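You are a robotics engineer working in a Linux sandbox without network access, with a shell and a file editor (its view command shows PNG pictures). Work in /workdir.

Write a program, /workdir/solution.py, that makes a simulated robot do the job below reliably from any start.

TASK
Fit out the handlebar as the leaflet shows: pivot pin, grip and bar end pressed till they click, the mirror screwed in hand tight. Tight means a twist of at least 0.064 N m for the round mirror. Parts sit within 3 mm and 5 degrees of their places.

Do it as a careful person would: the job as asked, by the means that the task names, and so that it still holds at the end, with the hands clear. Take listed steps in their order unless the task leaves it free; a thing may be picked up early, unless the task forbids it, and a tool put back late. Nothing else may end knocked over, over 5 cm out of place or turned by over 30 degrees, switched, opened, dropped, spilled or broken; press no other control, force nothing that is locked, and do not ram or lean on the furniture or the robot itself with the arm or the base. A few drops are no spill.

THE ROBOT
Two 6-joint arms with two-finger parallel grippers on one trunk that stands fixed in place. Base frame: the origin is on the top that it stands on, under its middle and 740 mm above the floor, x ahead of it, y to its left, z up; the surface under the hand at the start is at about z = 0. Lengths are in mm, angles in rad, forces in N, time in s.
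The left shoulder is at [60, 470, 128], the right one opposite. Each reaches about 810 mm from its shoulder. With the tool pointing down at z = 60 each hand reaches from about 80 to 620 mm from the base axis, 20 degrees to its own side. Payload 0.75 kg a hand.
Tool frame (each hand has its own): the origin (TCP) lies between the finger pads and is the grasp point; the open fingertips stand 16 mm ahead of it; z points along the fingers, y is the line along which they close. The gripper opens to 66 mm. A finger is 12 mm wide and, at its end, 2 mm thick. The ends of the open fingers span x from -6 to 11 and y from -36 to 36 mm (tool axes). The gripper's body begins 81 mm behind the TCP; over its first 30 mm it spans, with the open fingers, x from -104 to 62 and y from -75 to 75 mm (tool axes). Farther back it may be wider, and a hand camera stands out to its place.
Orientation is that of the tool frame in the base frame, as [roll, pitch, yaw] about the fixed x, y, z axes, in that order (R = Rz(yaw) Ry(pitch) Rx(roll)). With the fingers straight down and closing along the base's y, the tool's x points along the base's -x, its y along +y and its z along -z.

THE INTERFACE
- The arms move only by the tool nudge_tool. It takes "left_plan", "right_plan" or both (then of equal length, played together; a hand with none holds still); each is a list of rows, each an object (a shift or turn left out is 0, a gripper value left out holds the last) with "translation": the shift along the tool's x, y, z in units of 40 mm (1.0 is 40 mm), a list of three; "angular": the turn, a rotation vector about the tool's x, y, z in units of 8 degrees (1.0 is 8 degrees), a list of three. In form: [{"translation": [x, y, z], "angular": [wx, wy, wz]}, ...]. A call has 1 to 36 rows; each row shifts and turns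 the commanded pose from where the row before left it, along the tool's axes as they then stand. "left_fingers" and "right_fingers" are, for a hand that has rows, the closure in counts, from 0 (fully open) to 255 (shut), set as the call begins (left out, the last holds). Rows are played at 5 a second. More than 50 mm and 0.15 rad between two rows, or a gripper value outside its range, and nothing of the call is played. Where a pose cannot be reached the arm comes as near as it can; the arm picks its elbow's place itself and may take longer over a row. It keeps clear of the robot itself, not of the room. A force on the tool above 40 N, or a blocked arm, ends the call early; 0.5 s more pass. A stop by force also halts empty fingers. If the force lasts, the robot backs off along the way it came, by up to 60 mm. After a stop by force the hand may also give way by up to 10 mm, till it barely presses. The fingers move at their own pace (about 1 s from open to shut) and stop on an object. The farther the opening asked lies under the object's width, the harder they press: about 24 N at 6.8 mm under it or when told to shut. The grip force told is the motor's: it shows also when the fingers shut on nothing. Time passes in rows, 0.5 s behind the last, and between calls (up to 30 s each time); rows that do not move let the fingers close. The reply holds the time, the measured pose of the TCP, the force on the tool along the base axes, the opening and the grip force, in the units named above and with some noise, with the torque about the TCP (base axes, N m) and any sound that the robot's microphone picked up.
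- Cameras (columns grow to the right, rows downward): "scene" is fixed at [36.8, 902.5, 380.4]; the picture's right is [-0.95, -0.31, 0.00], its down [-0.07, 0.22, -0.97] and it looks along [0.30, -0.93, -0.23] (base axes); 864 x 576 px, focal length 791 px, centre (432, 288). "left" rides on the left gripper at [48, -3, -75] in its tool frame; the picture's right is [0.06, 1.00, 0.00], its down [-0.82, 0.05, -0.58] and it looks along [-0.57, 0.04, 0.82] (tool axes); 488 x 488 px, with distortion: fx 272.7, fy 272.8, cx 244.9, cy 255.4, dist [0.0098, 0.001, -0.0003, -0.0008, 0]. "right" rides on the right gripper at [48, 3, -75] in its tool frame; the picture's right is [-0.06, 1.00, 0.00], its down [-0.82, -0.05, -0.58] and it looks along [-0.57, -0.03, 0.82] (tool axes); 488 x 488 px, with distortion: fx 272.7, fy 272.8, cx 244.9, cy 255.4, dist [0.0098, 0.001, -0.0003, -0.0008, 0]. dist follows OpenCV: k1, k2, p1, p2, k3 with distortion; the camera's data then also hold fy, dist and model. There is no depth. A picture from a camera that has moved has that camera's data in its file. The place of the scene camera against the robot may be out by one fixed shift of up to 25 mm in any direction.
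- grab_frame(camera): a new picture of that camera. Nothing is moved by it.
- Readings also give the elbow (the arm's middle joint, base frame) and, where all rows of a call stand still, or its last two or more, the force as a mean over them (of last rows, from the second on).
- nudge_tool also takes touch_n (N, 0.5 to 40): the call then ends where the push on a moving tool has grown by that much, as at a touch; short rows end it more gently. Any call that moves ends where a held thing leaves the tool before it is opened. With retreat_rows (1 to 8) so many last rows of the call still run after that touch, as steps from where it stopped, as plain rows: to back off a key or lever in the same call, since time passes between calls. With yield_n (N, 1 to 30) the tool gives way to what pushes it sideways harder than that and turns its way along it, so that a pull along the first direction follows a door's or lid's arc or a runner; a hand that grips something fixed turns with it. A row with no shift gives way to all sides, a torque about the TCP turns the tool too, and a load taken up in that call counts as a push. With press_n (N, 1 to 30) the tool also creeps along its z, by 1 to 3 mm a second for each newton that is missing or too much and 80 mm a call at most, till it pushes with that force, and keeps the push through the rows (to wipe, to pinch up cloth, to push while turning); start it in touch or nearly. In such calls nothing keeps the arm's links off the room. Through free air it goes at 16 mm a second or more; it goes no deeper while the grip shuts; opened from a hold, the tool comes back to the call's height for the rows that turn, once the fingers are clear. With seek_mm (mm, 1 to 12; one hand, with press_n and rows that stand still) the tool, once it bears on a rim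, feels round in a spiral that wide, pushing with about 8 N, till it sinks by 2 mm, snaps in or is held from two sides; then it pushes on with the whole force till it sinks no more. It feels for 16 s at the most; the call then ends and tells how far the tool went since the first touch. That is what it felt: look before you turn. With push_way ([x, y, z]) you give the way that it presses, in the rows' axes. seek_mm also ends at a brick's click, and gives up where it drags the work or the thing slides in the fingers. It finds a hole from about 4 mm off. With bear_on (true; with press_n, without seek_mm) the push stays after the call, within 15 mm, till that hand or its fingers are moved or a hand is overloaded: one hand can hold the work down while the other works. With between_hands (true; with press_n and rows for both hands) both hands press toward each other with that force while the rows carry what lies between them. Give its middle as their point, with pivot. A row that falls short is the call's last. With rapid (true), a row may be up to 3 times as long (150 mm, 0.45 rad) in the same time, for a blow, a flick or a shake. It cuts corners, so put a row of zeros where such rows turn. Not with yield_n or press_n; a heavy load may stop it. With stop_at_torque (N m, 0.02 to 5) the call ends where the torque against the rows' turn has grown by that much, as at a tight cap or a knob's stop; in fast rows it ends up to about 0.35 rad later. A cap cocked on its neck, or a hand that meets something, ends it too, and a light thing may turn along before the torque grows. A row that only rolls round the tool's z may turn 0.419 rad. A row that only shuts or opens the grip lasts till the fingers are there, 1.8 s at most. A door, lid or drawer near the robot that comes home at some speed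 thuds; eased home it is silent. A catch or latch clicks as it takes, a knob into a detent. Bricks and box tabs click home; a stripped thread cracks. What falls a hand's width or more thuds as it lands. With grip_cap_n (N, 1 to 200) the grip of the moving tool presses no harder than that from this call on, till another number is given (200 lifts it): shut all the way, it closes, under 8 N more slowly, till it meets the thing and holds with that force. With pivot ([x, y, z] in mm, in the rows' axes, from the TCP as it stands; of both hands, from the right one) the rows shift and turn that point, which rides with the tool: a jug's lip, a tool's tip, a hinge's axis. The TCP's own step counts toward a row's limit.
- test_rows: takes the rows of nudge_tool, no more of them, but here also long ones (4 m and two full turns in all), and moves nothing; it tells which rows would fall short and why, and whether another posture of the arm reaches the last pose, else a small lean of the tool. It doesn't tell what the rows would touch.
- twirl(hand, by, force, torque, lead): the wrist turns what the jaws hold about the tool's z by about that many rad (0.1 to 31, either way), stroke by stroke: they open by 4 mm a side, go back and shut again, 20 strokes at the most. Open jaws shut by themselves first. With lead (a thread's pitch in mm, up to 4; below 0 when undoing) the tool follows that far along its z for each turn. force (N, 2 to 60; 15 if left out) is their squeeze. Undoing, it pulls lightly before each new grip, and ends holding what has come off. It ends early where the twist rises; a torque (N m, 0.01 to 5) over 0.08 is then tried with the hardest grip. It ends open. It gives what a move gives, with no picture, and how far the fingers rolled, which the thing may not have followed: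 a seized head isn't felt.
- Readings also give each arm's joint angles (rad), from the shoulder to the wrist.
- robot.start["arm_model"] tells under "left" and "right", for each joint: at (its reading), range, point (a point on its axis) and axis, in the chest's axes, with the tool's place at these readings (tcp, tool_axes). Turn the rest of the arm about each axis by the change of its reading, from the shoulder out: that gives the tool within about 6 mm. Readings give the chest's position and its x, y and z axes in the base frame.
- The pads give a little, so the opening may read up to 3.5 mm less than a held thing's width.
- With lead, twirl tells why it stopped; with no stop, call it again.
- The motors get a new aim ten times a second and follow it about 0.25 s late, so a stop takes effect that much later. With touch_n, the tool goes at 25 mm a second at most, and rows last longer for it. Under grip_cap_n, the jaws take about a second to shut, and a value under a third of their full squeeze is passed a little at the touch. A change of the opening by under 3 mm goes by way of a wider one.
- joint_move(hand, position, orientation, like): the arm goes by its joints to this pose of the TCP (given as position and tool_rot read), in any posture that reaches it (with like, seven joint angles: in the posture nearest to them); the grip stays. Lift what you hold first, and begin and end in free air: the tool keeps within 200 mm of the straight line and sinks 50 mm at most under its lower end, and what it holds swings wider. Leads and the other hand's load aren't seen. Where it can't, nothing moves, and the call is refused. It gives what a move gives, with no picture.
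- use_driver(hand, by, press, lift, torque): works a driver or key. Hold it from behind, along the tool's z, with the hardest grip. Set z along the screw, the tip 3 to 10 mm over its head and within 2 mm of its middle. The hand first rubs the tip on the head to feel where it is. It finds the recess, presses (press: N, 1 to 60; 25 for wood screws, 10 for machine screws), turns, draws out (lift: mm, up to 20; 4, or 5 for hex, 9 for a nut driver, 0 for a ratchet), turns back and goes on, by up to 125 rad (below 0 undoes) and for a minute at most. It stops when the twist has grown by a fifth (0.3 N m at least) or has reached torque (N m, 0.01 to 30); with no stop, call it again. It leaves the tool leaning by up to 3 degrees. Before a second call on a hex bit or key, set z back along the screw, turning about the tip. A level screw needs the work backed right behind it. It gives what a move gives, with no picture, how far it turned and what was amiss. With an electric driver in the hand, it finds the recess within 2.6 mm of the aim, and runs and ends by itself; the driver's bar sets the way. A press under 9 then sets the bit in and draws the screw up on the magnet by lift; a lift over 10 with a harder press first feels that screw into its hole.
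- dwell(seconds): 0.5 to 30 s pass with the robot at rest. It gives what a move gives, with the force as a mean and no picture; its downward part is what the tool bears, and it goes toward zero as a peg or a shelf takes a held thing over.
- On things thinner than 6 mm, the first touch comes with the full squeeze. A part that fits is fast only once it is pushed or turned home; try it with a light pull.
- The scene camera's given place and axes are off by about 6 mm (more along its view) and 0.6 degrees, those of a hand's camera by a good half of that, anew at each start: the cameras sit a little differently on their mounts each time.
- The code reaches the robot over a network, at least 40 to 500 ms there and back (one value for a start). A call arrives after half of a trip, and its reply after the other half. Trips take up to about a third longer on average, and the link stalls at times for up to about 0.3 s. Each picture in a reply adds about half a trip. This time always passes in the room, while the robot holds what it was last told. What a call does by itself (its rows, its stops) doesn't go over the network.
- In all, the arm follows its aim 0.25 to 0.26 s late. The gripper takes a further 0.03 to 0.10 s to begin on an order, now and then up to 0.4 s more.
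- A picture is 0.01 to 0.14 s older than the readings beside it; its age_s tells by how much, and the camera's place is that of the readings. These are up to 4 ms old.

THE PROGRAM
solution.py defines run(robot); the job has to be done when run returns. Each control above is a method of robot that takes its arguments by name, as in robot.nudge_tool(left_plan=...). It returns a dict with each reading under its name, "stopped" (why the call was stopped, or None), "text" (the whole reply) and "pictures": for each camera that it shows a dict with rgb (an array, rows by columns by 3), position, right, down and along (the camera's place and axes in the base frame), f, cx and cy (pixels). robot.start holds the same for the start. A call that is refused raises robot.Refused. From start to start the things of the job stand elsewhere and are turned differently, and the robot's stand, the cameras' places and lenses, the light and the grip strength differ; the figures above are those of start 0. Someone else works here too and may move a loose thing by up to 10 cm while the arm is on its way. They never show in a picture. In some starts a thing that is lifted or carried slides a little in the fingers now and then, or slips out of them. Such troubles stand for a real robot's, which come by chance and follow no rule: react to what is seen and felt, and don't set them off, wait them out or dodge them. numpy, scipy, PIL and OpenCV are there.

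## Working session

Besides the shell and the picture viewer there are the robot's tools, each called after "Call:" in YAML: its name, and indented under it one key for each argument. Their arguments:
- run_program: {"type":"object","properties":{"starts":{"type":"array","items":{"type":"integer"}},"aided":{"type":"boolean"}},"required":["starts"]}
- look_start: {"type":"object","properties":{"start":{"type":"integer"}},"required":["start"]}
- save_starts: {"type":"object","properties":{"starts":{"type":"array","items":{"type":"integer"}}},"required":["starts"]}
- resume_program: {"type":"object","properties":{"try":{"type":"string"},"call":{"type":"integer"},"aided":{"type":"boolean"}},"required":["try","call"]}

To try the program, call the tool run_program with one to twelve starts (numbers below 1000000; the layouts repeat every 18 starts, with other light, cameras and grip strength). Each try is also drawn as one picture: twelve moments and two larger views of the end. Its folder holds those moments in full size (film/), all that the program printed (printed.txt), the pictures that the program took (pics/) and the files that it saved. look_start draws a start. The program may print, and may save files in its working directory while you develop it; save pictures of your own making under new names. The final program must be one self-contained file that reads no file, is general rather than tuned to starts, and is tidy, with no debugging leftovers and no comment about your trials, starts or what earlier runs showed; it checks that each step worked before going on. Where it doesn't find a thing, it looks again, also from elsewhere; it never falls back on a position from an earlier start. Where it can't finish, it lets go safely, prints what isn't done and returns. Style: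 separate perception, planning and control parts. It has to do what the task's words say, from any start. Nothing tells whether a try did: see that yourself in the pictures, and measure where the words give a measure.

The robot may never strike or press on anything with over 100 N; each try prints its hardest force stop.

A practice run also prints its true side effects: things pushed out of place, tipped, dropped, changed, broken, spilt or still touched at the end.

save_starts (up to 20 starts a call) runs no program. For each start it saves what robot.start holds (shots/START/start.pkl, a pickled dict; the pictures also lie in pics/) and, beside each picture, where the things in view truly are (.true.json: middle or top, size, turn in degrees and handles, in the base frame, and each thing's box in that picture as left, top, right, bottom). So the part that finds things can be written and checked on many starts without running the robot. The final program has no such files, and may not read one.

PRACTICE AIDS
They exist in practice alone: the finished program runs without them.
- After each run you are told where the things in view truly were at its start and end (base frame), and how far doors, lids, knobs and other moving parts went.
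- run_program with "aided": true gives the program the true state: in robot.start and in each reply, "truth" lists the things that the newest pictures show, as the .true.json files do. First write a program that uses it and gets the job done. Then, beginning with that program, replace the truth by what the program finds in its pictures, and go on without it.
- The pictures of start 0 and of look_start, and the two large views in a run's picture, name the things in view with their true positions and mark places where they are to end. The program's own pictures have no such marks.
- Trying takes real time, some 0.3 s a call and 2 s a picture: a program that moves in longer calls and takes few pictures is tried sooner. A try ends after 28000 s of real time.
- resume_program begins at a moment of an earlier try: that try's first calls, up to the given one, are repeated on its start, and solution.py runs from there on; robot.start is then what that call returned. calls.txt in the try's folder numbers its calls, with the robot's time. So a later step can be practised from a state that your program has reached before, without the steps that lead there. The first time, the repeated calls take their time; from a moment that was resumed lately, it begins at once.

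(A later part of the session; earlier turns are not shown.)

```bash
cd /workdir; cat src/i_fitting.py src/g_control.py
```

```text
# ======================================================================================
# Skills: fitting the parts
# ======================================================================================

CLICKING = (PIN, GRIP, PLUG)
PRESS_LIMITS = {LEVER: 4, PIN: 24, RING: 8, TUBE: 10, GRIP: 24, PLUG: 28}       # N
WRIST_SWING = 2.75
SCREW_GRIP, TIGHT_TWIST = 16.0, 0.2     # N and N m


def across(kind, angle):
    """A direction square to a part's axis, in the axes of its seat."""
    return rotation(kind.axis * angle) @ np.roll(kind.axis, 1)


class Fitting(Handling):
    """Bringing a held part to its seat."""
    tight = False       # whether the mirror has been felt to be tight

    def tool_at(self, side, kind, distance, aside=(0, 0, 0)):
        target = self.seat(kind) @ shift(*kind.axis * distance + aside)
        return tool_for(kind, target, self.world[kind].local, self.hands[side].pose)

    def push(self, kind, force):
        return -force * self.seat(kind)[:3, :3] @ kind.axis

    def advance(self, side, kind, distance, force=0.0, aside=(0, 0, 0), pace=4.0):
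        """Moves a held part along its axis, pushing with a force; gives how far from its seat it got."""
        self.hands[side].line(self.tool_at(side, kind, distance, aside), pace, force=self.push(kind, force))
        return self.offset(kind)[0]

    def watch(self, side, kind, slip=0.3):
        """Refits a held part with both cameras, allowing for more and more slip; True if it is seen."""
        views = self.look(OTHER[side], side)[0]
        if self.lost(side, kind):
            raise Setback(f"the {kind.name} has slipped out")
        return self.world.track(views, kind, [self.slip(kind, size) for size in (slip, 4, 12)])

    def post_observer(self, side, kind):
        """Puts the free hand's camera where it sees a part go in, clear of the working hand."""
        hand, (mouth, tip) = self.hands[side], MOUTHS[kind]
        around = np.vstack([np.eye(3), -np.eye(3)]) * 14
        points = place(self.seat(kind), tip + kind.axis * (mouth + 12) + around)
        tools = [self.tool_at(side, kind, distance) for distance in np.linspace(0, mouth, int(mouth / 50) + 2)]
        tools.append(tools[0] @ shift(z=-HOVER))
        stroke = [solid for tool in tools for solid in arm_solids(side, tool, hand.arm.width + 14)]
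        if kind is MIRROR:
            stroke += [(SWEPT_HAND, tools[0]), (SWEPT_HAND, tools[-1])]
        if not self.go_to_see(OTHER[side], points, (130, 160, 200, 250), [kind], stroke, height=25,
                              unlike=[self.eye(side)]):
            self.park(OTHER[side])

    def present(self, side, kind):
        """Brings a held part before its seat, where the cameras of both hands see it."""
        hand = self.hands[side]
        for _ in range(3):
            in_hand = self.world[kind].local
            plan = plan_mating(side, kind, self.seat(kind), in_hand, self.way_in(kind), hand.arm.width + 8,
                               self.world.solids([kind]), least=-2.5)
            if plan is None:
                self.lay_down(side, kind)
                raise Setback(f"the {kind.name} cannot be fitted as it is held")
            goal = plan[0] @ shift(*kind.axis * self.way_in(kind)[2]) @ inverse(in_hand)
            self.travel(side, goal @ spin(EZ, (kind is MIRROR) * (-WRIST_SWING - hand.joints_for(goal)[5])))
            self.post_observer(side, kind)
            if not self.watch(side, kind, 1.5):
                raise Setback(f"the {kind.name} is not seen in the hand")
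            if distance_between(in_hand, self.world[kind].local) < 25:
                return

    def line_up(self, side, kind, aside):
        """Sets the part's leading end a little before the mouth, that far off the axis."""
        hand, (mouth, tip) = self.hands[side], MOUTHS[kind]
        for _ in range(3):
            far = self.offset(kind)[0] > mouth + 12 or np.linalg.norm(self.offset(kind)[1] - aside) > 3
            goal = self.tool_at(side, kind, mouth + (9 if far else 3), aside)
            if distance_between(hand.pose, goal) > 4:
                hand.line(goal, pace=6)
            if not far:
                hand.settle(goal, self.seat(kind) @ shift(*tip + kind.axis * mouth), 0.55 + kind.axis)
            self.watch(side, kind)
            if not far and np.linalg.norm(self.offset(kind)[1] - aside) < 0.9:
                return

    def wiggle(self, side, kind, aside):
        """Feels round for the mouth under a light push."""
        distance = self.offset(kind)[0] - 1
        angles = np.linspace(0, 5 * np.pi, 22)
        path = [self.tool_at(side, kind, distance, aside + across(kind, angle) * (1 + angle / (10 if kind is LEVER else 5))) for angle in angles]
        hand = self.hands[side]
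        self.rig.play({hand: hand.aims_along([*path, self.tool_at(side, kind, distance)], self.push(kind, 2.5))})

    def enter(self, side, kind):
        """Gets the part's leading end in, by tries round the spot where the mouth is seen."""
        mouth = MOUTHS[kind][0]
        for attempt in range(5):
            aside = across(kind, attempt * np.pi / 2) * 1.4 * (attempt > 0)
            self.line_up(side, kind, aside)
            if self.advance(side, kind, mouth - 5, 1.5, aside) > mouth - 3.5:
                self.wiggle(side, kind, aside)
                self.advance(side, kind, mouth - 6, 2.5)
            self.watch(side, kind, 1)
            if self.entered(kind):
                return
            self.advance(side, kind, mouth + 5)
        raise Setback(f"the {kind.name} does not go in")

    def drive(self, side, kind):
        """Pushes an entered part home, harder wherever it sticks, till it clicks or stops."""
        end, force = self.way_in(kind)[0] if kind is RING else 0, 2.0
        distance = self.offset(kind)[0]
        while force <= PRESS_LIMITS[kind] and distance > -6:
            stride = 3 if force > 4 else 16 if distance > 45 else 7
            goal = max(distance - stride, end - 0.5)
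            before, distance = distance, self.advance(side, kind, goal, force, pace=stride / 2)
            if self.rig.clicked if kind in CLICKING else distance < end + 0.8:
                return
            if before - distance < 1:
                force += 2 if kind is LEVER else 4
            elif distance > 6:
                force = max(force - 2, 2)

    def tap_ring(self, side):
        """Pushes the ring the last of its way with the fingers narrowed to either side of the bar."""
        hand, seat, width = self.hands[side], self.seat(RING), 27
        back = inverse(seat)
        fingers = place(back @ hand.pose, hand_balls(width)[:, :3])
        lead = fingers[np.linalg.norm(fingers[:, 1:], axis=1) < 18.5, 0].min() - 2.5
        start = hand.pose
        before, home = (seat @ shift(distance - lead) @ back @ start for distance in (self.offset(RING)[0] + 7, -0.5))
        hand.line(before, pace=6)
        hand.grip(width)
        hand.line(home, pace=3, force=self.push(RING, 2.5))
        hand.line(seat @ shift(6) @ back @ home, pace=6)
        hand.grip(50)
        self.world.put(RING, seat @ shift(1), spread([2.5, 1, 1], 2), self.world[STUB])

    def turn_mirror(self, side, angle, force=0.0):
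        """Turns the held mirror clockwise about the boss, a little at a time; True once it is tight."""
        hand, seat = self.hands[side], self.seat(MIRROR)
        start, width = self.tool_at(side, MIRROR, self.offset(MIRROR)[0]), hand.arm.width
        marks = np.linspace(0, angle, int(angle / (0.3 if self.offset(MIRROR)[0] < 1.3 else 0.8)) + 2)
        for first, last in zip(marks, marks[1:]):
            hand.follow([seat @ spin(EZ, -turn) @ inverse(seat) @ start for turn in np.linspace(first, last, 5)],
                        pace=28, force=self.push(MIRROR, force))
            if abs(hand.arm.torque[2]) > TIGHT_TWIST or hand.arm.width > width + 2:
                return True
        return False

    def regrip_mirror(self, side):
        """Lets the mirror stand, turns the wrist back over it and takes it again."""
        hand, body = self.hands[side], self.world[MIRROR]
        self.let_go(side, MIRROR, self.world[STUB])
        over = shift(z=HOVER)
        hold = min(holds(MIRROR), key=lambda hold: abs(hand.joints_for(body.pose @ hold.tool)[5] + 1.3))
        above = over @ hand.pose
        hand.follow([*straight_path(hand.pose, above),
                     *joint_path(side, solve_joints(side, np.array([above, over @ body.pose @ hold.tool])))], pace=28)
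        self.stand_mirror()
        if not (self.sees(MIRROR, OTHER[side], side) and self.entered(MIRROR)):
            raise Setback("the mirror does not stand in the boss")
        hand.line(body.pose @ hold.tool)
        hand.grip(0, SCREW_GRIP)
        if abs(hand.arm.width - hold.width) > 3.5:
            raise Setback("the fingers missed the mirror")
        self.world.put(MIRROR, body.pose, spread(1, 1), hand.arm)

    def stand_mirror(self):
        """Takes the mirror to be upright in the boss, as deep and turned as far as it was last known."""
        seat = self.seat(MIRROR)
        turn = spin(EZ, yaw_of(inverse(seat) @ self.world[MIRROR].pose))
        self.world.put(MIRROR, seat @ shift(z=self.offset(MIRROR)[0]) @ turn, spread([0.5, 0.5, 1.2], [1, 1, 5]),
                       self.world[STUB])

    def screw_in(self, side):
        hand = self.hands[side]
        for stroke in range(16):
            if self.turn_mirror(side, WRIST_SWING - hand.arm.joints[5], 0 if stroke else 3):
                self.tight = True
                return
            self.regrip_mirror(side)
        raise Setback("the mirror does not get tight")


# ======================================================================================
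# The job
# ======================================================================================

WORKERS = {LEVER: "left", PIN: "left", RING: "right", TUBE: "right", GRIP: "right", PLUG: "right", MIRROR: "left"}
TRIES = 6


class Job(Fitting):
    def find_loose_parts(self):
        for kind in (LEVER, PIN):
            if not self.world[kind].known:
                self.find(kind, self.last_seen[kind])

    def fitted(self, kind):
        distance, aside = self.offset(kind)
        if kind in (*CLICKING, MIRROR):
            return self.entered(kind) and distance < 4.5 and (self.tight if kind is MIRROR else self.rig.clicked)
        return abs(distance) < 2.2 and np.linalg.norm(aside) < 2.5 and self.slant(kind) < 5 * DEG

    def fit(self, kind):
        side, hand = WORKERS[kind], self.hands[WORKERS[kind]]
        if not self.held(side):
            self.locate(side, kind)
            if self.fitted(kind):
                return
            self.take(side, kind)
            if not self.entered(kind):
                hand.line(shift(z=35) @ hand.pose, pace=8)
        if not self.entered(kind):
            self.rig.clicked = self.tight = False
            self.present(side, kind)
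            self.enter(side, kind)
        if kind is MIRROR:
            self.screw_in(side)
        else:
            self.drive(side, kind)
            self.watch(side, kind, 1)
            if not self.entered(kind):
                raise Setback(f"the {kind.name} has gone astray")
        self.let_go(side, kind, self.world[STUB])
        if kind is RING:
            self.tap_ring(side)
        self.draw_back(side)
        self.world.loosen(kind, spread(2 * kind.axis, 0))
        if not (self.sees(kind, OTHER[side], side) and self.fitted(kind)):
            raise Setback(f"the {kind.name} is not home")

    def recover(self):
        """Brings the hands and the belief back into a state from which a step can start again."""
        self.rig.call("dwell", seconds=1.5)
        for side, hand in self.hands.items():
            for kind in self.held(side):
                if self.lost(side, kind):
                    self.last_seen[kind] = self.world[kind].pose[:3, 3]
                    self.world.forget(kind)
                elif not self.entered(kind):
                    self.advance(side, kind, self.way_in(kind)[2]) if self.near_seat(kind) else hand.relax()
            if not self.held(side) and hand.arm.width < OPEN - 3:
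                hand.grip(hand.arm.width + 10)
                self.draw_back(side, 25)

    def near_seat(self, kind):
        distance, aside = self.offset(kind)
        return -6 < distance < self.way_in(kind)[2] and np.linalg.norm(aside) < 10

    def attempt(self, name, step):
        for tried in range(TRIES):
            try:
                if tried:
                    self.recover()
                step()
                return True
            except Setback as setback:
                print(f"{name}: {setback}")
        return False

    def clear_hands(self):
        for side in SHOULDERS:
            for kind in self.held(side):
                if self.entered(kind):
                    self.let_go(side, kind, self.world[STUB])
                    self.draw_back(side)
                else:
                    self.lay_down(side, kind)
            self.park(side)

    def carry_out(self):
        steps = [("find the stub and the boards", self.survey), ("find the loose parts", self.find_loose_parts),
                 ("turn the stub to the arms", self.arrange_stub)]
        steps += [(f"fit the {kind.name}", functools.partial(self.fit, kind)) for kind in PARTS]
        while steps and self.attempt(*steps[0]):
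            steps.pop(0)
        if not self.attempt("clear the hands", self.clear_hands):
            steps.append(("clear the hands", None))
        print("Not done: " + "; ".join(name for name, _ in steps) if steps else "The handlebar is fitted out.")


def run(robot):
    Job(robot).carry_out()
# ======================================================================================
# Control
# ======================================================================================

STIFFNESS = np.array([190.0, 300, 320, 70, 170, 16]) * 1000      # N mm / rad, for each joint
LANDING = 0.002                                                 # scatter of a joint that stick-slips to rest
MAX_ROWS = 36
FULL_GRIP = 200


class Setback(Exception):
    """Something did not go as meant; the step is to be looked at and tried again."""


def dead_band(side, joints):
    """The middle and the half width of the commands, less the reading, at which each joint stays put."""
    links = posture(side, joints)
    drop = jacobian(side, joints, links.tool[:3, 3] - 110 * links.tool[:3, 2])[2]
    elbow = UPPER_ARM * np.sin(joints[1] + ELBOW_OFFSET)
    upper = np.array([2.6, 1.8 - 0.019 * elbow, 0, 1.9, 3.2, 2.3])
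    lower = np.array([-2.6, -25.6 + 0.015 * drop[1] - 0.072 * elbow, -12.7, -1.9, -3.6, -1.4])
    return ((upper + lower) / 2 + drop * (0, 0, 0, 0.083, 0.047, 0)) / 1000, (upper - lower) / 2000


class Hand:
    """Moves one arm's tool to true poses, making up for sag and for the joints' friction."""

    def __init__(self, rig, side):
        self.rig, self.side, self.arm = rig, side, rig.world.arms[side]
        self.command, self.command_known = self.arm.reading, False
        self.lean = np.zeros(6)         # where in its dead band each joint's command stands, -1 to 1
        self.trim = np.zeros(6)

    @property
    def pose(self):
        return self.arm.pose

    def joints_for(self, tool):
        return solve_joints(self.side, self.arm.reading_for(tool))

    def aim(self, joints, force=(0, 0, 0)):
        """The command that brings the joints to these readings and pushes with a force there."""
        middle, half = dead_band(self.side, joints)
        push = jacobian(self.side, joints)[:3].T @ force / STIFFNESS
        return posture(self.side, joints + middle + self.trim + self.lean * half + push).tool

    def aims_along(self, path, force=(0, 0, 0)):
        aims, before = [], self.arm.joints
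        for tool in path:
            joints = self.joints_for(tool)
            self.lean = np.clip(self.lean + (joints - before) / LANDING, -1, 1)
            aims.append(self.aim(joints, force))
            before = joints
        return aims

    def rows(self, aims):
        """Relative rows that lead the command through these poses."""
        rows = []
        for aim in aims:
            step = step_between(self.command, aim)
            count = int(max(np.linalg.norm(step[:3]) / 48, np.linalg.norm(step[3:]) / 0.145)) + 1
            poses = [blend(self.command, aim, i / count) for i in range(count + 1)]
            for step in map(step_between, poses, poses[1:]):
                rows.append({"translation": (step[:3] / 40).tolist(), "angular": (step[3:] / (8 * DEG)).tolist()})
            self.command = aim
        return rows

    def lose_command(self):
        self.command, self.command_known = self.arm.reading, False
        self.lean[:] = 0

    def fix_command(self):
        """Rows are relative, so after a stop the command is set to a known pose again, in free air."""
        if not self.command_known:
            self.lean[:] = 0
            self.command, self.command_known = self.aim(self.arm.joints), True
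            self.rig.call("joint_move", hand=self.side, position=self.command[:3, 3].tolist(),
                          orientation=Rotation.from_matrix(self.command[:3, :3]).as_euler("xyz").tolist(),
                          like=list(self.rig.reply[self.side + "_joint angles"]))

    def rest(self, joints):
        """The command in the middle of the dead band, at which the arm neither creeps nor presses."""
        self.lean[:] = 0
        return self.aim(joints)

    def follow(self, path, pace=32.0, force=None, **options):
        """Runs along true poses, so many mm a row. With a force, it is still pushing at the end."""
        path = paced([self.pose, *path], pace)
        aims = self.aims_along(path, np.zeros(3) if force is None else force)
        aims.append(aims[-1])
        if force is None:
            aims.append(self.rest(self.joints_for(path[-1])))
        self.rig.play({self: aims}, **options)

    def travel(self, path):
        self.trim *= 0.5
        self.fix_command()
        self.follow(path)

    def line(self, goal, pace=12.0, **options):
        self.follow(straight_path(self.pose, goal, pace / 2), pace, **options)

    def relax(self):
        self.rig.play({self: [self.rest(self.arm.joints)]})

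    def settle(self, goal, frame=None, within=0.7, turn=DEG, tries=4):
        """Brings a frame on the tool to its goal in free air, by short pulses of the fewest joints."""
        frame = goal if frame is None else frame
        weights = np.kron(np.eye(2), frame[:3, :3].T) / np.r_[np.ones(3) * within, np.ones(3) * turn][:, None]
        for _ in range(tries):
            wanted = self.joints_for(goal) - self.arm.joints
            point = frame[:3, 3] - goal[:3, 3] + self.arm.reading[:3, 3]
            effect = weights @ jacobian(self.side, self.arm.joints, point)
            if np.abs(effect @ wanted).max() < 1:
                return True
            change = cheapest_change(effect, wanted)
            target = self.arm.joints + change
            self.lean = np.sign(change)
            self.rig.play({self: [self.aim(target)] * 2 + [self.rest(target)]})
            self.trim += np.clip(0.25 * (target - self.arm.joints), -0.001, 0.001) * (change != 0)
        return False

    def grip(self, width, cap=FULL_GRIP):
        counts = int(np.clip(round(255 * (1 - width / OPEN)), 0, 255))
        self.rig.play({self: [self.command]}, **{self.side + "_fingers": counts}, grip_cap_n=cap)


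def cheapest_change(effect, wanted):
    """The joint steps that leave the least error, given that each joint that moves lands with scatter."""
    best, miss = (np.inf, None), effect @ wanted
    for moved in itertools.product((False, True), repeat=6):
        moved, change = np.array(moved), np.zeros(6)
        if moved.any():
            change[moved] = np.linalg.lstsq(effect[:, moved], miss, rcond=None)[0]
            cost = np.sum((effect @ change - miss) ** 2) + LANDING ** 2 * np.sum(effect[:, moved] ** 2)
            best = min(best, (cost, change), key=lambda option: option[0])
    return best[1]


def paced(path, pace):
    """Poses about a pace apart along a path, closer together where it starts and ends."""
    steps = np.array(list(map(step_between, path, path[1:])))
    lengths = np.maximum(np.linalg.norm(steps[:, :3], axis=1), 200 * np.linalg.norm(steps[:, 3:], axis=1)) + 1e-6
    marks = np.cumsum(lengths)
    count = int(marks[-1] / pace) + 1
    shares = np.r_[0.5, np.ones(count - 1), 0.5] if count > 1 else np.ones(1)
    at = np.cumsum(shares) / shares.sum() * marks[-1]
    index = np.minimum(np.searchsorted(marks, at), len(marks) - 1)
    return [path[i] @ step_pose(steps[i] * (1 - (marks[i] - mark) / lengths[i])) for i, mark in zip(index, at)]


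class Rig:
    """The link to the robot. Every reply goes to the world's estimate."""

    def __init__(self, robot):
        self.robot, self.reply = robot, robot.start
        self.world = World(robot.start)
        self.hands = {side: Hand(self, side) for side in SHOULDERS}
        self.clicked = False

    def call(self, control, **arguments):
        try:
            self.reply = getattr(self.robot, control)(**arguments)
        except self.robot.Refused as refusal:
            for hand in self.hands.values():
                hand.lose_command()
            raise Setback(f"the robot refused a move ({refusal})") from refusal
        for arm in self.world.arms.values():
            arm.take(self.reply)
        self.clicked |= "snap" in str(self.reply.get("heard"))
        return self.reply

    def play(self, aims, **options):
        """Leads the commands of one hand or both through their poses."""
        plans = {hand: hand.rows(poses) for hand, poses in aims.items()}
        count = max(map(len, plans.values()))
        for first in range(0, count, MAX_ROWS):
            rows = {hand.side + "_plan": (plan + [{"translation": [0, 0, 0]}] * count)[first:min(first + MAX_ROWS, count)]
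                    for hand, plan in plans.items()}
            reply = self.call("nudge_tool", **rows, **options)
            if reply["stopped"] or "out of reach" in reply["text"]:
                for hand in plans:
                    hand.lose_command()
                raise Setback(f"a move ended early ({reply['stopped'] or 'out of reach'})")

    def pictures(self, *sides):
        """New views, taken with the arms at rest and freshly read."""
        self.call("dwell", seconds=0.5)
        taken = [self.robot.grab_frame(camera=side)["pictures"][side] for side in sides]
        return {side: self.world.view(side, picture) for side, picture in zip(sides, taken)}
```

```bash
cd /workdir; cat dev/hooks.py dev/full.py dev/dry.py dev/dryall.sh; cat src/b_tarm.py
```

```text
# ---------------- development hooks (never part of the final program) ----------------
import os, pickle, time as _time, io
np.set_printoptions(suppress=True, linewidth=200, precision=2)
_LOG = open('log.txt', 'w'); _N = [0]; _T0 = _time.time(); _TRUTH = {}
def log(*a):
    print('[%d %ds]' % (_N[0], _time.time() - _T0), *a, file=_LOG, flush=True)
def say(*a):
    print('[%d]' % _N[0], *a); log(*a)
_USUAL = tuple(a + b for a in ('left_', 'right_') for b in ('position', 'tool_rot', 'wrist_force', 'torque', 'gripper_width', 'finger_force', 'joint angles', 'elbow', 'mean force')) + ('time_s', 'chest', 'left joints allow', 'right joints allow', 'head pan', 'hardest press', 'stops so far')
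class _Robot:
    def __init__(s, robot): s._r = robot; s.start = robot.start; s.Refused = robot.Refused; _note(robot.start)
    def __getattr__(s, name):
        def f(**kw):
            r = getattr(s._r, name)(**kw); _N[0] += 1; _note(r)
            extra = [l for l in r['text'].splitlines() if not l.startswith(_USUAL) and l.strip()] if name != 'grab_frame' else []
            keys = {k: v for k, v in r.items() if not k.startswith(_USUAL) and k not in ('text', 'pictures', 'truth') and v is not None}
            if extra: say('REPLY', name, str(extra)[:200])
            if name != 'grab_frame': log('   call', name, 'L', r['left_position'], r['left_wrist_force'], r['left_gripper_width'], 'R', r['right_position'], r['right_wrist_force'], r['right_gripper_width'], 't', r['time_s'])
            return r
        return f
def _note(r):
    for t in r.get('truth') or []: _TRUTH[t['name']] = t
_NAMES = {'handlebar stub': STUB, 'lever board': LEVER_BOARD, 'grip board': GRIP_BOARD}
def put_truth(w):
    T = _TRUTH
    for n, k in _NAMES.items():
        if n in T: w.put(k, flat_pose(*T[n]['centre'][:2], T[n]['yaw'] * DEG), flat_spread(1, .5))
    for k, (b, p) in HOLDERS.items():
        if w[b].known: w.put(k, w[b].pose @ p, spread(1, .7), w[b])
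    if 'pivot pin' in T: w.put(PIN, shift(*T['pivot pin']['centre']), spread([2, 2, .7], .2))
    if 'brake lever' in T:
        t = T['brake lever']; w.put(LEVER, flat_pose(*t['centre'][:2], t['yaw'] * DEG, t['centre'][2]) @ shift(-73, -14, 0), spread([3, 3, 2], [2 + t['tilt'] * .7, 1.5 + t['tilt'] * .3, 1.5]))
    if 'handlebar leaflet' in T:
        t = T['handlebar leaflet']; w.put(LEAFLET, flat_pose(*t['centre'][:2], (t['yaw'] + 90) * DEG) @ shift(-96.5), flat_spread(3, 1))
def truth_of(*words):
    return [(t['name'], t['centre'], t.get('yaw'), t.get('tilt')) for n, t in _TRUTH.items() if any(w in n for w in words)]
os.makedirs('ov', exist_ok=True)
_view, _observe = World.view, World.observe
def _my_view(self, side, picture):
    v = _view(self, side, picture); v.tag = '%03d_%s' % (_N[0], side[0]); v.picture = picture
    v.overlay = cv2.resize((255 * (np.clip(v.rgb[..., ::-1], 0, 255) / 255) ** .75).astype('uint8'), None, fx=2, fy=2, interpolation=cv2.INTER_CUBIC); v.k = 0
    cv2.imwrite('ov/%s.jpg' % v.tag, v.overlay); _dump(v, self, side)
    return v
def _dump(v, w, side):
    pickle.dump(dict(side=side, picture={k: x for k, x in v.picture.items() if k != 'rgb'}, balance=w.arms[side].balance, mount=w.arms[side].mount,
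                     arms={s: (a.pose, a.width, a.reading) for s, a in w.arms.items()}, bodies={k.name: b.pose for k, b in w.bodies.items() if b.known}), open('ov/%s.pkl' % v.tag, 'wb'))
def _my_observe(self, view, side, kind, *a, **kw):
    rel = lambda: inverse(self.arms[side].pose) @ self[kind].pose
    before = rel(); fit = _observe(self, view, side, kind, *a, **kw)
    if fit.count:
        d = step_between(before, rel()); (kind in PARTS or kind is STUB or not fit.taken or np.abs(d[:3]).max() > 4) and log('  see', view.tag, kind.name, 'OK' if fit.taken else 'NO', 'sup %.2f n %d like %.2f' % (fit.support, fit.count, likeness(kind.shape, view, fit.pose)), 'S' * int(fit.searched), 'moved', d[:3].round(1), (d[3:] / DEG).round(1))
        self.aim(view, side, kind); e = outline(kind.shape, self[kind].pose, view, 3.0)
        colour = [(0, 255, 255), (255, 0, 255), (0, 255, 0), (0, 128, 255), (255, 255, 0)][view.k % 5] if fit.taken else (0, 0, 255); view.k += 1
        for u in (view.pixels(place(self[kind].pose, e.points)) + .5) * 2 - .5: cv2.circle(view.overlay, tuple(np.round(u * 16).astype(int)), 12, colour, -1, cv2.LINE_AA, 4)
        cv2.imwrite('ov/%s.jpg' % view.tag, view.overlay); _dump(view, self, side)
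    return fit
World.view, World.observe = _my_view, _my_observe
class _P(pickle.Pickler):
    def persistent_id(s, o):
        if isinstance(o, Kind): return ('kind', o.name)
        if isinstance(o, _Robot): return ('robot', 0)
        if isinstance(o, type) and globals().get(o.__name__) is o: return ('class', o.__name__)
def checkpoint(job, name):
    with open('ck_%s.pkl' % name, 'wb') as f: _P(f).dump((_N[0], job, {k: v for k, v in _TRUTH.items()}))
    log('checkpoint', name)
def restore(robot, run, name):
    class U(pickle.Unpickler):
        def persistent_load(s, p):
            if p[0] == 'kind': return next(k for k in globals().values() if isinstance(k, Kind) and k.name == p[1])
            return robot if p[0] == 'robot' else globals()[p[1]]
    _N[0], job, T = U(open('/workdir/runs/%s/ck_%s.pkl' % (run, name), 'rb')).load(); _TRUTH.update(T)
    for a in job.world.arms.values():
        was = a.reading; a.take(robot.start); log('restore diff', step_between(was, a.reading))
    return job
_settle = Hand.settle
def _my_settle(self, goal, point=None, *a, **kw):
    n = _N[0]; e0 = step_between(goal, self.pose); ok = _settle(self, goal, point, *a, **kw); e = step_between(goal, self.pose)
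    log('  settle', self.side, ok, _N[0] - n, 'from', e0[:3].round(1), (e0[3:] / DEG).round(1), 'to', e[:3].round(1), (e[3:] / DEG).round(1), 'trim', (self.trim * 1e3).round(1)); return ok
Hand.settle = _my_settle

_DATA = []
_play = Rig.play
def _my_play(self, aims, **o):
    try: _play(self, aims, **o)
    finally:
        for h in aims:
            if h.command_known: _DATA.append((h.side, h.command, h.arm.reading, h.arm.force, h.arm.torque))
        pickle.dump(_DATA, open('joints.pkl', 'wb'))
Rig.play = _my_play
def state(job, side, kind, note=''):
    d, a = job.offset(kind); rel = inverse(job.seat(kind)) @ job.world[kind].pose
    ang = rotation_vector(turn_between(kind.axis, rel[:3, :3] @ kind.axis)) if kind is not LEVER else rotation_vector(rel)
    arm = job.hands[side].arm
    log(note, kind.name, 'd %.1f' % d, 'aside', a.round(1), 'ang', (ang / DEG).round(1), 'F', (job.seat(kind)[:3, :3].T @ arm.force).round(0), 'w', arm.width)
def true_state(job, kind):
    n = [k for k in _TRUTH if kind.name in k]
    s = _TRUTH['handlebar stub']; S = flat_pose(*s['centre'][:2], s['yaw'] * DEG)
    for k in n: t = _TRUTH[k]; say('  TRUE', k, place(inverse(S), t['centre']).round(1), 'yaw', round(t['yaw'] - s['yaw'], 1), 'tilt', t.get('tilt'), 'stub', s['centre'], s['yaw'])
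# full run with logging
import traceback
def _wrap(cls, name, after=None):
    f = getattr(cls, name)
    def g(self, *a, **k):
        short = [x.name if isinstance(x, Kind) else x for x in a if isinstance(x, (Kind, str, int, float))]
        log('>', name, *short); t = _time.process_time()
        r = f(self, *a, **k)
        if after: after(self, r, *a, **k)
        return r
    setattr(cls, name, g)
def _st(note): return lambda self, r, side, kind, *a, **k: state(self, side, kind, note + ' %s' % (np.round(a[:2], 1) if note == 'adv' else ''))
for _n in ('survey', 'overview', 'check_stub', 'find', 'confirm', 'locate', 'park'): _wrap(Looking if _n != 'park' else Moving, _n)
for _n in ('hover', 'take', 'let_go', 'lay_down', 'arrange_stub', 'slide_stub', 'draw_back'): _wrap(Handling, _n)
for _n in ('present', 'post_observer', 'line_up', 'enter', 'drive', 'tap_ring', 'regrip_mirror', 'screw_in'): _wrap(Fitting, _n)
_wrap(Job, 'recover')
_adv, _watch, _wig, _turn = Fitting.advance, Fitting.watch, Fitting.wiggle, Fitting.turn_mirror
def _my_adv(self, side, kind, distance, force=0.0, *a, **k):
    r = _adv(self, side, kind, distance, force, *a, **k); state(self, side, kind, 'adv to %.1f f %.0f' % (distance, force)); return r
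def _my_watch(self, side, kind, *a): r = _watch(self, side, kind, *a); state(self, side, kind, 'watched %s' % r); return r
def _my_wig(self, side, kind, *a): say('wiggle', kind.name); _wig(self, side, kind, *a); state(self, side, kind, 'wiggled')
def _my_turn(self, side, *a, **k):
    r = _turn(self, side, *a, **k); state(self, side, MIRROR, 'turned %s %s tz %s' % (np.round(a, 2), r, self.hands[side].arm.torque)); return r
Fitting.advance, Fitting.watch, Fitting.wiggle, Fitting.turn_mirror = _my_adv, _my_watch, _my_wig, _my_turn
_sight = sightings
def sightings(world, view, side, kind):
    r = _sight(world, view, side, kind); log('  sightings', getattr(view, 'tag', ''), kind.name, ['%.2f %s r%d' % (s.merit, s.spot[:2, 3].round(), RESTS[kind].index(s.rest)) for s in r[:3]]); return r
_attempt = Job.attempt
def _my_attempt(self, name, step):
    if name in _DONE: return True
    ok = _attempt(self, name, step); _DONE.append(name) if ok else 0; self._done = list(_DONE)
    kind = next((k for k in PARTS if name.endswith(k.name)), None)
    say('STEP', name, ok, 'sim %d s cpu %d s' % (self.rig.reply['time_s'], _time.process_time()))
    if kind and _TRUTH: true_state(self, kind)
    checkpoint(self, '%d' % len(_DONE))
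    if _STOP and name.endswith(_STOP): raise SystemExit
    return ok
Job.attempt = _my_attempt
_DONE = []; _STOP = None; _RESUME = None
_print = print
def print(*a, **k):
    _print(*a, **k)
    if not k and not str(a[0]).startswith('['): log('PRINT', *a)
def run(robot):
    robot = _Robot(robot)
    job = restore(robot, *_RESUME) if _RESUME else Job(robot)
    _DONE[:] = getattr(job, '_done', [])
    try: job.carry_out()
    except SystemExit: pass
    except Exception: say(traceback.format_exc()[-1500:])
"""planning-only dry run: ideal arms, perfect knowledge. dry.py [-v] starts..."""
import sys; exec(open('/workdir/dev/lib.py').read())
V='-v' in sys.argv; EXTRA={2:(267,144,17),3:(193,236,17),9:(420,180,17),12:(400,130,17),17:(200,200,17)}
class FakeRobot:
    class Refused(Exception): pass
    def __init__(s,st): s.start=st
def set_arm(arm,tool,width=None):
    arm.reading=tool; arm.joints=solve_joints(arm.side,tool); arm._model=arm.model(tool)
    if width is not None: arm.width=width
STAT={}
def play(self,aims,**o):
    for h,p in aims.items():
        set_arm(h.arm,p[-1]); h.command=p[-1]; STAT['rows']=STAT.get('rows',0)+len(p)
        room=joint_room(solve_joints(h.side,np.array(p))).min()
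        if room<-.13: print('    LIMIT',h.side,round(room,2))
Rig.play=play; Rig.call=lambda s,*a,**k:None; Rig.pictures=lambda s,*sides:{}
Hand.aim=lambda s,j,force=0:posture(s.side,j).tool; Hand.fix_command=lambda s:None
Hand.settle=lambda s,goal,*a,**k:set_arm(s.arm,goal)
Arm.find_mount=lambda s,p:None
W=[20]
def grip(s,width,cap=0): s.arm.width=min(width,66) if width else W[0]-1
Hand.grip=grip
Looking.look=lambda s,*a,**k:({},True); Looking.sees=lambda s,*a,**k:True
Fitting.watch=lambda s,*a,**k:True
_hover=Handling.hover
def hover(s,side,kind):
    hold,goal=_hover(s,side,kind); W[0]=hold.width; T=hold.tool
    OUT.append('%s[%s x%.0f lean %.0f cost %.1f open %.0f'%(kind.name.split()[-1],side[0],T[0,3],np.degrees(np.arccos(min(1,-goal[2,2]))),hold.cost,hold.opening)); return hold,goal
Handling.hover=hover
_post=Fitting.post_observer
def post(s,side,kind):
    _post(s,side,kind); e=place(inverse(s.seat(kind)),s.eye(OTHER[side]))-kind.axis*MOUTHS[kind][0]-MOUTHS[kind][1]
    OUT[-1]+=' fit lean %.0f obs %.0f el %.0f az %.0f]'%(np.degrees(np.arccos(min(1,-s.hands[side].pose[2,2]))),np.linalg.norm(e),np.degrees(np.arcsin(e[2]/np.linalg.norm(e))),np.degrees(np.arctan2(e[1],e[0])))
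Fitting.post_observer=post
_drive=Fitting.drive
def drive(s,side,kind):
    s.advance(side,kind,8 if kind is RING else 0); s.rig.clicked=True; return True
Fitting.drive=drive
_turn=Fitting.turn_mirror; N=[0]
def turn(s,side,*a,**k): s.advance(side,MIRROR,1); _turn(s,side,*a,**k); N[0]+=1; return N[0]>2
Fitting.turn_mirror=turn
_slide=Handling.slide_stub
def slide(s,path,chosen):
    _slide(s,path,chosen); OUT.append('slide->%s'%(s.stub_spot()/(1,1,DEG)).round())
Handling.slide_stub=slide
Job.survey=lambda s:[set_arm(s.world.arms[k],overhead(k,*SURVEY[1])) for k in SHOULDERS]
TRIES=1
def make(s):
    st=load_start(s); job=Job(FakeRobot(st)); T=truth(s); put_truth(job.world,T); w=job.world
    if not w[PIN].known: w.put(PIN,shift(*EXTRA[s]),spread(1,1))
    if not w[LEAFLET].known: w.put(LEAFLET,flat_pose(620-96,0,0),spread(1,1))
    t=T['brake lever']
    if t['tilt']>2:
        def hang(p):
            L=flat_pose(*t['centre'][:2],t['yaw']*DEG,t['centre'][2])@spin((np.cos(p),np.sin(p),0),t['tilt']*DEG)@shift(-73,-14,0)
            pts=place(L,part_points(LEVER)); return L,gaps_to(w.solids([LEVER]),pts,np.zeros(len(pts))).min()
        w.put(LEVER,max((hang(p) for p in np.arange(72)*5*DEG),key=lambda a:a[1])[0],spread(1,1))
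    return job
if __name__=='__main__':
  for s in [int(a) for a in sys.argv[1:] if a[0]!='-'] or range(18):
    OUT=[]; N[0]=0; STAT.clear(); t0=time.time(); job=make(s); print('START',s,end=' '); job.carry_out()
    print('    ',('\n     ' if V else ' ').join(OUT if V else OUT[:-5]),'%ds'%(time.time()-t0),STAT,flush=True)
export OMP_NUM_THREADS=1; cd /workdir
python dev/dry.py $1 0 1 2 3 4 5 6 7 8 > /tmp/a.txt 2>&1 &
python dev/dry.py $1 9 10 11 12 13 14 15 16 17 > /tmp/b.txt 2>&1; wait; cat /tmp/a.txt /tmp/b.txt | cut -c1-260
# ======================================================================================
# The arms' kinematics
# ======================================================================================

SHOULDERS = {"left": np.array([60.0, 470, 128]), "right": np.array([60.0, -470, 128])}
OTHER = {"left": "right", "right": "left"}
UPPER_ARM, ELBOW_OFFSET = np.hypot(300, 59.55), np.arctan2(59.55, 300)
FOREARM, WRIST_TO_TOOL = 300.0, 199.7
JOINT_LOW = np.array([-2.6, -1.3, 0.47, -2.4, 0.3, -2.92])
JOINT_HIGH = np.array([2.6, 1.1, 2.85, 2.4, 2.08, 2.92])


def turns_about(axis, angles):
    first, second = (axis + 1) % 3, (axis + 2) % 3
    turns = np.zeros(np.shape(angles) + (3, 3))
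    turns[..., axis, axis] = 1
    turns[..., first, first] = turns[..., second, second] = np.cos(angles)
    turns[..., second, first] = np.sin(angles)
    turns[..., first, second] = -np.sin(angles)
    return turns


@dataclass
class Posture:
    """Where an arm is for one or many sets of joint angles."""
    tool: np.ndarray
    corner: np.ndarray      # where the upper arm bends toward the elbow
    elbow: np.ndarray
    wrist: np.ndarray
    axes: list


def posture(side, joints):
    q = np.moveaxis(np.asarray(joints), -1, 0)
    waist = turns_about(2, q[0])
    corner = SHOULDERS[side] + UPPER_ARM * np.cos(ELBOW_OFFSET) * (waist @ turns_about(1, q[1]))[..., 2]
    elbow = SHOULDERS[side] + UPPER_ARM * (waist @ turns_about(1, q[1] + ELBOW_OFFSET))[..., 2]
    forearm = waist @ turns_about(1, q[1] + q[2]) @ turns_about(2, q[3])
    wrist = elbow + FOREARM * forearm[..., 2]
    hand = forearm @ turns_about(1, q[4]) @ turns_about(2, q[5])
    tool = np.tile(np.eye(4), wrist.shape[:-1] + (1, 1))
    tool[..., :3, :3], tool[..., :3, 3] = hand, wrist + WRIST_TO_TOOL * hand[..., 2]
    axes = [waist[..., 2], waist[..., 1], waist[..., 1], forearm[..., 2], forearm[..., 1], hand[..., 2]]
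    return Posture(tool, corner, elbow, wrist, axes)


def jacobian(side, joints, point=None):
    """Shift of a point (the TCP if none is given) and turn of the tool per joint, in base axes."""
    arm = posture(side, joints)
    point = arm.tool[:3, 3] if point is None else point
    pivots = np.array([SHOULDERS[side]] * 2 + [arm.elbow] + [arm.wrist] * 3)
    return np.c_[np.cross(arm.axes, point - pivots), arm.axes].T


def solve_joints(side, tools):
    """The elbow-up joint angles for one or many tool poses; out of reach, the arm is straight."""
    reach = tools[..., :3, 3] - WRIST_TO_TOOL * tools[..., :3, 2] - SHOULDERS[side]
    x, y, z = np.moveaxis(reach, -1, 0)
    cosine = np.clip((x * x + y * y + z * z - UPPER_ARM ** 2 - FOREARM ** 2) / (2 * UPPER_ARM * FOREARM), -1, 1)
    waist, bend = np.arctan2(y, x), np.arccos(cosine)
    lift = np.arctan2(np.hypot(x, y), z) - np.arctan2(FOREARM * np.sin(bend), UPPER_ARM + FOREARM * cosine)
    hand = turns_about(1, -lift - bend) @ turns_about(2, -waist) @ tools[..., :3, :3]
    return np.stack([waist, lift - ELBOW_OFFSET, bend + ELBOW_OFFSET,
                     np.arctan2(hand[..., 1, 2], hand[..., 0, 2]), np.arccos(np.clip(hand[..., 2, 2], -1, 1)),
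                     np.arctan2(hand[..., 2, 1], -hand[..., 2, 0])], axis=-1)


def joint_room(joints):
    """How far the joints are from the nearest of their working limits."""
    return np.minimum(joints - JOINT_LOW, JOINT_HIGH - joints).min(axis=-1)


def arm_solids(side, tool, width):
    """The gripper and the links of an arm, as shapes and their poses."""
    links = posture(side, solve_joints(side, tool))
    joints = (SHOULDERS[side], links.elbow), (links.elbow, links.wrist)
    return [(gripper_shape(round(width)), tool), (HAND_CAMERA, tool)] + [
        (ARM_LINK, pose(start, turn_between(EZ, unit(end - start)))) for start, end in joints]
```

```bash
cd /workdir; grep -n "^def \|^class \|    def " src/a_geometry.py src/c_vision.py; sed -n 1,110p src/c_vision.py
```

```text
src/a_geometry.py:24:def rotation(vector):
src/a_geometry.py:28:def rotation_vector(matrix):
src/a_geometry.py:32:def pose(position=(0, 0, 0), turn=None):
src/a_geometry.py:40:def shift(x=0.0, y=0.0, z=0.0):
src/a_geometry.py:44:def spin(axis, angle):
src/a_geometry.py:48:def flat_pose(x, y, yaw, z=0.0):
src/a_geometry.py:52:def yaw_of(matrix):
src/a_geometry.py:56:def inverse(matrix):
src/a_geometry.py:60:def place(matrix, points):
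src/a_geometry.py:64:def step_pose(step):
src/a_geometry.py:69:def step_between(first, second):
src/a_geometry.py:75:def blend(first, second, share):
src/a_geometry.py:79:def unit(vector):
src/a_geometry.py:83:def wrap(angle):
src/a_geometry.py:87:def turn_between(first, second):
src/a_geometry.py:94:def spread(shifts, turns_deg):
src/a_geometry.py:99:def carrier(frame):
src/a_geometry.py:108:def carried(covariance, frame):
src/a_geometry.py:112:class Piece:
src/a_geometry.py:115:    def __init__(self, points, paint, trust=1.0, creases=True):
src/a_geometry.py:131:    def depth(self, points):
src/a_geometry.py:135:    def hides(self, eye, points, grow):
src/a_geometry.py:151:def box(x, y, z, paint, bevel=0.0, **options):
src/a_geometry.py:159:def lathe(axis, profile, paint, at=(0, 0, 0), sides=32, **options):
src/a_geometry.py:169:def rod(axis, start, end, radius, paint, **options):
src/a_geometry.py:173:def hole(axis, height, side, radius, **options):
src/a_geometry.py:178:def prism(outline, z, paint, **options):
src/a_geometry.py:182:def ball(centre, radius, paint, **options):
src/a_geometry.py:188:def bent_rod(path, width, height, paint, **options):
src/c_vision.py:27:def paint_odds(colours, paint):
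src/c_vision.py:36:def colour_balance(picture):
src/c_vision.py:46:def edge_field(image, floor):
src/c_vision.py:53:def hidden_from(eye, points, covers, grow=1.2):
src/c_vision.py:65:class View:
src/c_vision.py:68:    def __init__(self, picture, camera, covers=(), balance=(1, 1, 1)):
src/c_vision.py:78:    def project(self, points):
src/c_vision.py:89:    def pixels(self, points):
src/c_vision.py:92:    def rays(self, pixels):
src/c_vision.py:98:    def on_level(self, pixels, z):
src/c_vision.py:102:    def inside(self, pixels, margin=3):
src/c_vision.py:105:    def hidden(self, points):
src/c_vision.py:109:    def sample(image, pixels):
src/c_vision.py:114:    def painted(self, paint):
src/c_vision.py:119:    def directions(self, blur):
src/c_vision.py:128:class Outline:
src/c_vision.py:135:    def __getitem__(self, index):
src/c_vision.py:138:    def __len__(self):
src/c_vision.py:142:def outline(shape, where, view, spacing=4.0):
src/c_vision.py:178:def edge_normals(view, to_camera, edges):
src/c_vision.py:185:def inward_signs(shape, view, to_camera, edges, pixels, normals):
src/c_vision.py:191:def edge_peaks(view, pixels, normals, reach):
src/c_vision.py:210:class Fit:
src/c_vision.py:220:def field_scores(view, edges, poses, blur):
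src/c_vision.py:232:def step_poses(steps):
src/c_vision.py:238:def search_pose(shape, view, guess, covariance):
src/c_vision.py:257:def match_edges(shape, view, where, reach):
src/c_vision.py:276:def soft_match(offsets, strengths, expected, width):
src/c_vision.py:284:def edge_biases(edges, inward, normals):
src/c_vision.py:290:def fit_pose(shape, view, guess, covariance, start=None):
src/c_vision.py:309:def best_fit(shape, view, guess, covariance):


# ======================================================================================
# Perception: pictures and the fitting of shapes to their edges
# ======================================================================================

# Ranges of log(red / green), log(blue / green) and log(brightness / the mat's) for each paint.
MAT_COLOUR = np.array([95.0, 126.0, 109.0])
PAINTS = {"mat": [(-0.33, -0.2), (-0.19, -0.08), (-0.7, 0.2)],
          "navy": [(-0.32, -0.15), (0.11, 0.3), (-1.1, 0.2)],
          "blue": [(-0.5, -0.12), (0.24, 0.6), (-1.0, 0.5)],
          "red": [(0.5, 1.15), (-0.15, 0.0), (-0.7, 0.3)],
          "yellow": [(0.0, 0.25), (-1.5, -0.6), (-0.3, 0.6)],
          "mint": [(-0.47, -0.32), (-0.17, -0.08), (0.15, 0.6)],
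          "brass": [(-0.12, 0.08), (-0.42, -0.24), (-0.6, 0.6)],
          "wood": [(0.13, 0.23), (-0.42, -0.22), (-0.9, 0.45)],
          "cream": [(-0.03, 0.05), (-0.11, 0.03), (0.2, 0.9)],
          "board": [(-0.01, 0.05), (-0.13, -0.04), (0.0, 0.8)],
          "paper": [(-0.03, 0.04), (-0.05, 0.05), (0.3, 0.95)],
          "steel": [(-0.07, 0.01), (-0.045, 0.05), (-0.3, 0.9)],
          "black": [(-0.12, 0.05), (-0.08, 0.1), (-3.0, -0.2)]}
PAINT_SLACK = (0.04, 0.04, 0.12)
TELLING_PAINTS = ("blue", "red", "brass", "black", "cream")
WIDTH_BIAS, SHIFT_BIAS = 0.4, 0.2       # pixels


def paint_odds(colours, paint):
    """How well balanced colours agree with a paint, from 0 to 1."""
    red, green, blue = (np.log(colours[..., i] + 8) for i in range(3))
    values = red - green, blue - green, np.log((colours.mean(axis=-1) + 8) / (MAT_COLOUR.mean() + 8))
    excess = sum(((value - np.clip(value, *limits)) / slack) ** 2
                 for value, limits, slack in zip(values, PAINTS[paint], PAINT_SLACK))
    return np.exp(-0.5 * excess).astype(np.float32)


def colour_balance(picture):
    """The gains that give the green mat its standard colour."""
    colours = cv2.blur(picture["rgb"], (5, 5))[::3, ::3].reshape(-1, 3).astype(float)
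    red, green, blue = colours.T
    mat = colours[(green > 1.15 * red) & (green > 1.08 * blue) & (green > 40)]
    if len(mat) < 300:
        return np.ones(3)
    return MAT_COLOUR / np.median(mat[mat[:, 1] >= np.median(mat[:, 1])], axis=0)


def edge_field(image, floor):
    """The doubled angle of the gradient of an image with channels, saturating with contrast."""
    gx, gy = (np.atleast_3d(cv2.Sobel(image, -1, dx, 1 - dx, scale=0.125)) for dx in (1, 0))
    xx, yy, xy = (gx * gx).sum(2), (gy * gy).sum(2), (gx * gy).sum(2)
    return np.dstack([xx - yy, 2 * xy]) / (xx + yy + floor)[..., None]


def hidden_from(eye, points, covers, grow=1.2):
    """Which points lie behind one of the covering solids."""
    result = np.zeros(len(points), bool)
    for shape, where in covers:
        back = inverse(where)
        local_eye, local = place(back, eye), place(back, points)
        for piece in shape:
            if piece.paint:
                result |= piece.hides(local_eye, local, grow)
    return result


class View:
    """One picture, the pose of its camera in the base frame, and what hides parts of it."""

    def __init__(self, picture, camera, covers=(), balance=(1, 1, 1)):
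        self.rgb = picture["rgb"].astype(np.float32) * np.float32(balance)
        self.smooth = cv2.GaussianBlur(self.rgb, (0, 0), 0.7)
        self.focal = np.array([picture["f"], picture.get("fy", picture["f"])])
        self.middle = np.array([picture["cx"], picture["cy"]]) - 0.5
        self.lens = np.array(picture.get("dist", np.zeros(5)), float)
        self.size = np.array(self.rgb.shape[1::-1])
        self.camera, self.covers = camera, list(covers)
        self._directions, self._paints = {}, {}

    def project(self, points):
        """Pixels of points given in the camera's frame."""
        depth = np.maximum(points[..., 2], 5.0)
        x, y = np.clip(points[..., 0] / depth, -3, 3), np.clip(points[..., 1] / depth, -3, 3)
        k1, k2, p1, p2, k3 = self.lens
        r2 = np.minimum(x * x + y * y, 2.0)
        gain = 1 + r2 * (k1 + r2 * (k2 + r2 * k3))
        bent = [x * gain + 2 * p1 * x * y + p2 * (r2 + 2 * x * x),
                y * gain + 2 * p2 * x * y + p1 * (r2 + 2 * y * y)]
        return np.stack(bent, axis=-1) * self.focal + self.middle

    def pixels(self, points):
        return self.project(place(inverse(self.camera), points))

    def rays(self, pixels):
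        """Directions in the base frame through pixels."""
        matrix = np.array([[self.focal[0], 0, self.middle[0]], [0, self.focal[1], self.middle[1]], EZ])
        flat = cv2.undistortPoints(np.asarray(pixels, float).reshape(-1, 1, 2), matrix, self.lens)[:, 0]
        return np.c_[flat, np.ones(len(flat))] @ self.camera[:3, :3].T

    def on_level(self, pixels, z):
        rays, eye = self.rays(pixels), self.camera[:3, 3]
        return eye + rays * ((z - eye[2]) / np.minimum(rays[:, 2], -0.02))[:, None]

    def inside(self, pixels, margin=3):
        return np.all((pixels > margin) & (pixels < self.size - 1 - margin), axis=-1)

    def hidden(self, points):
        return hidden_from(self.camera[:3, 3], points, self.covers)

    @staticmethod
    def sample(image, pixels):
        pixels = pixels.astype(np.float32)
```

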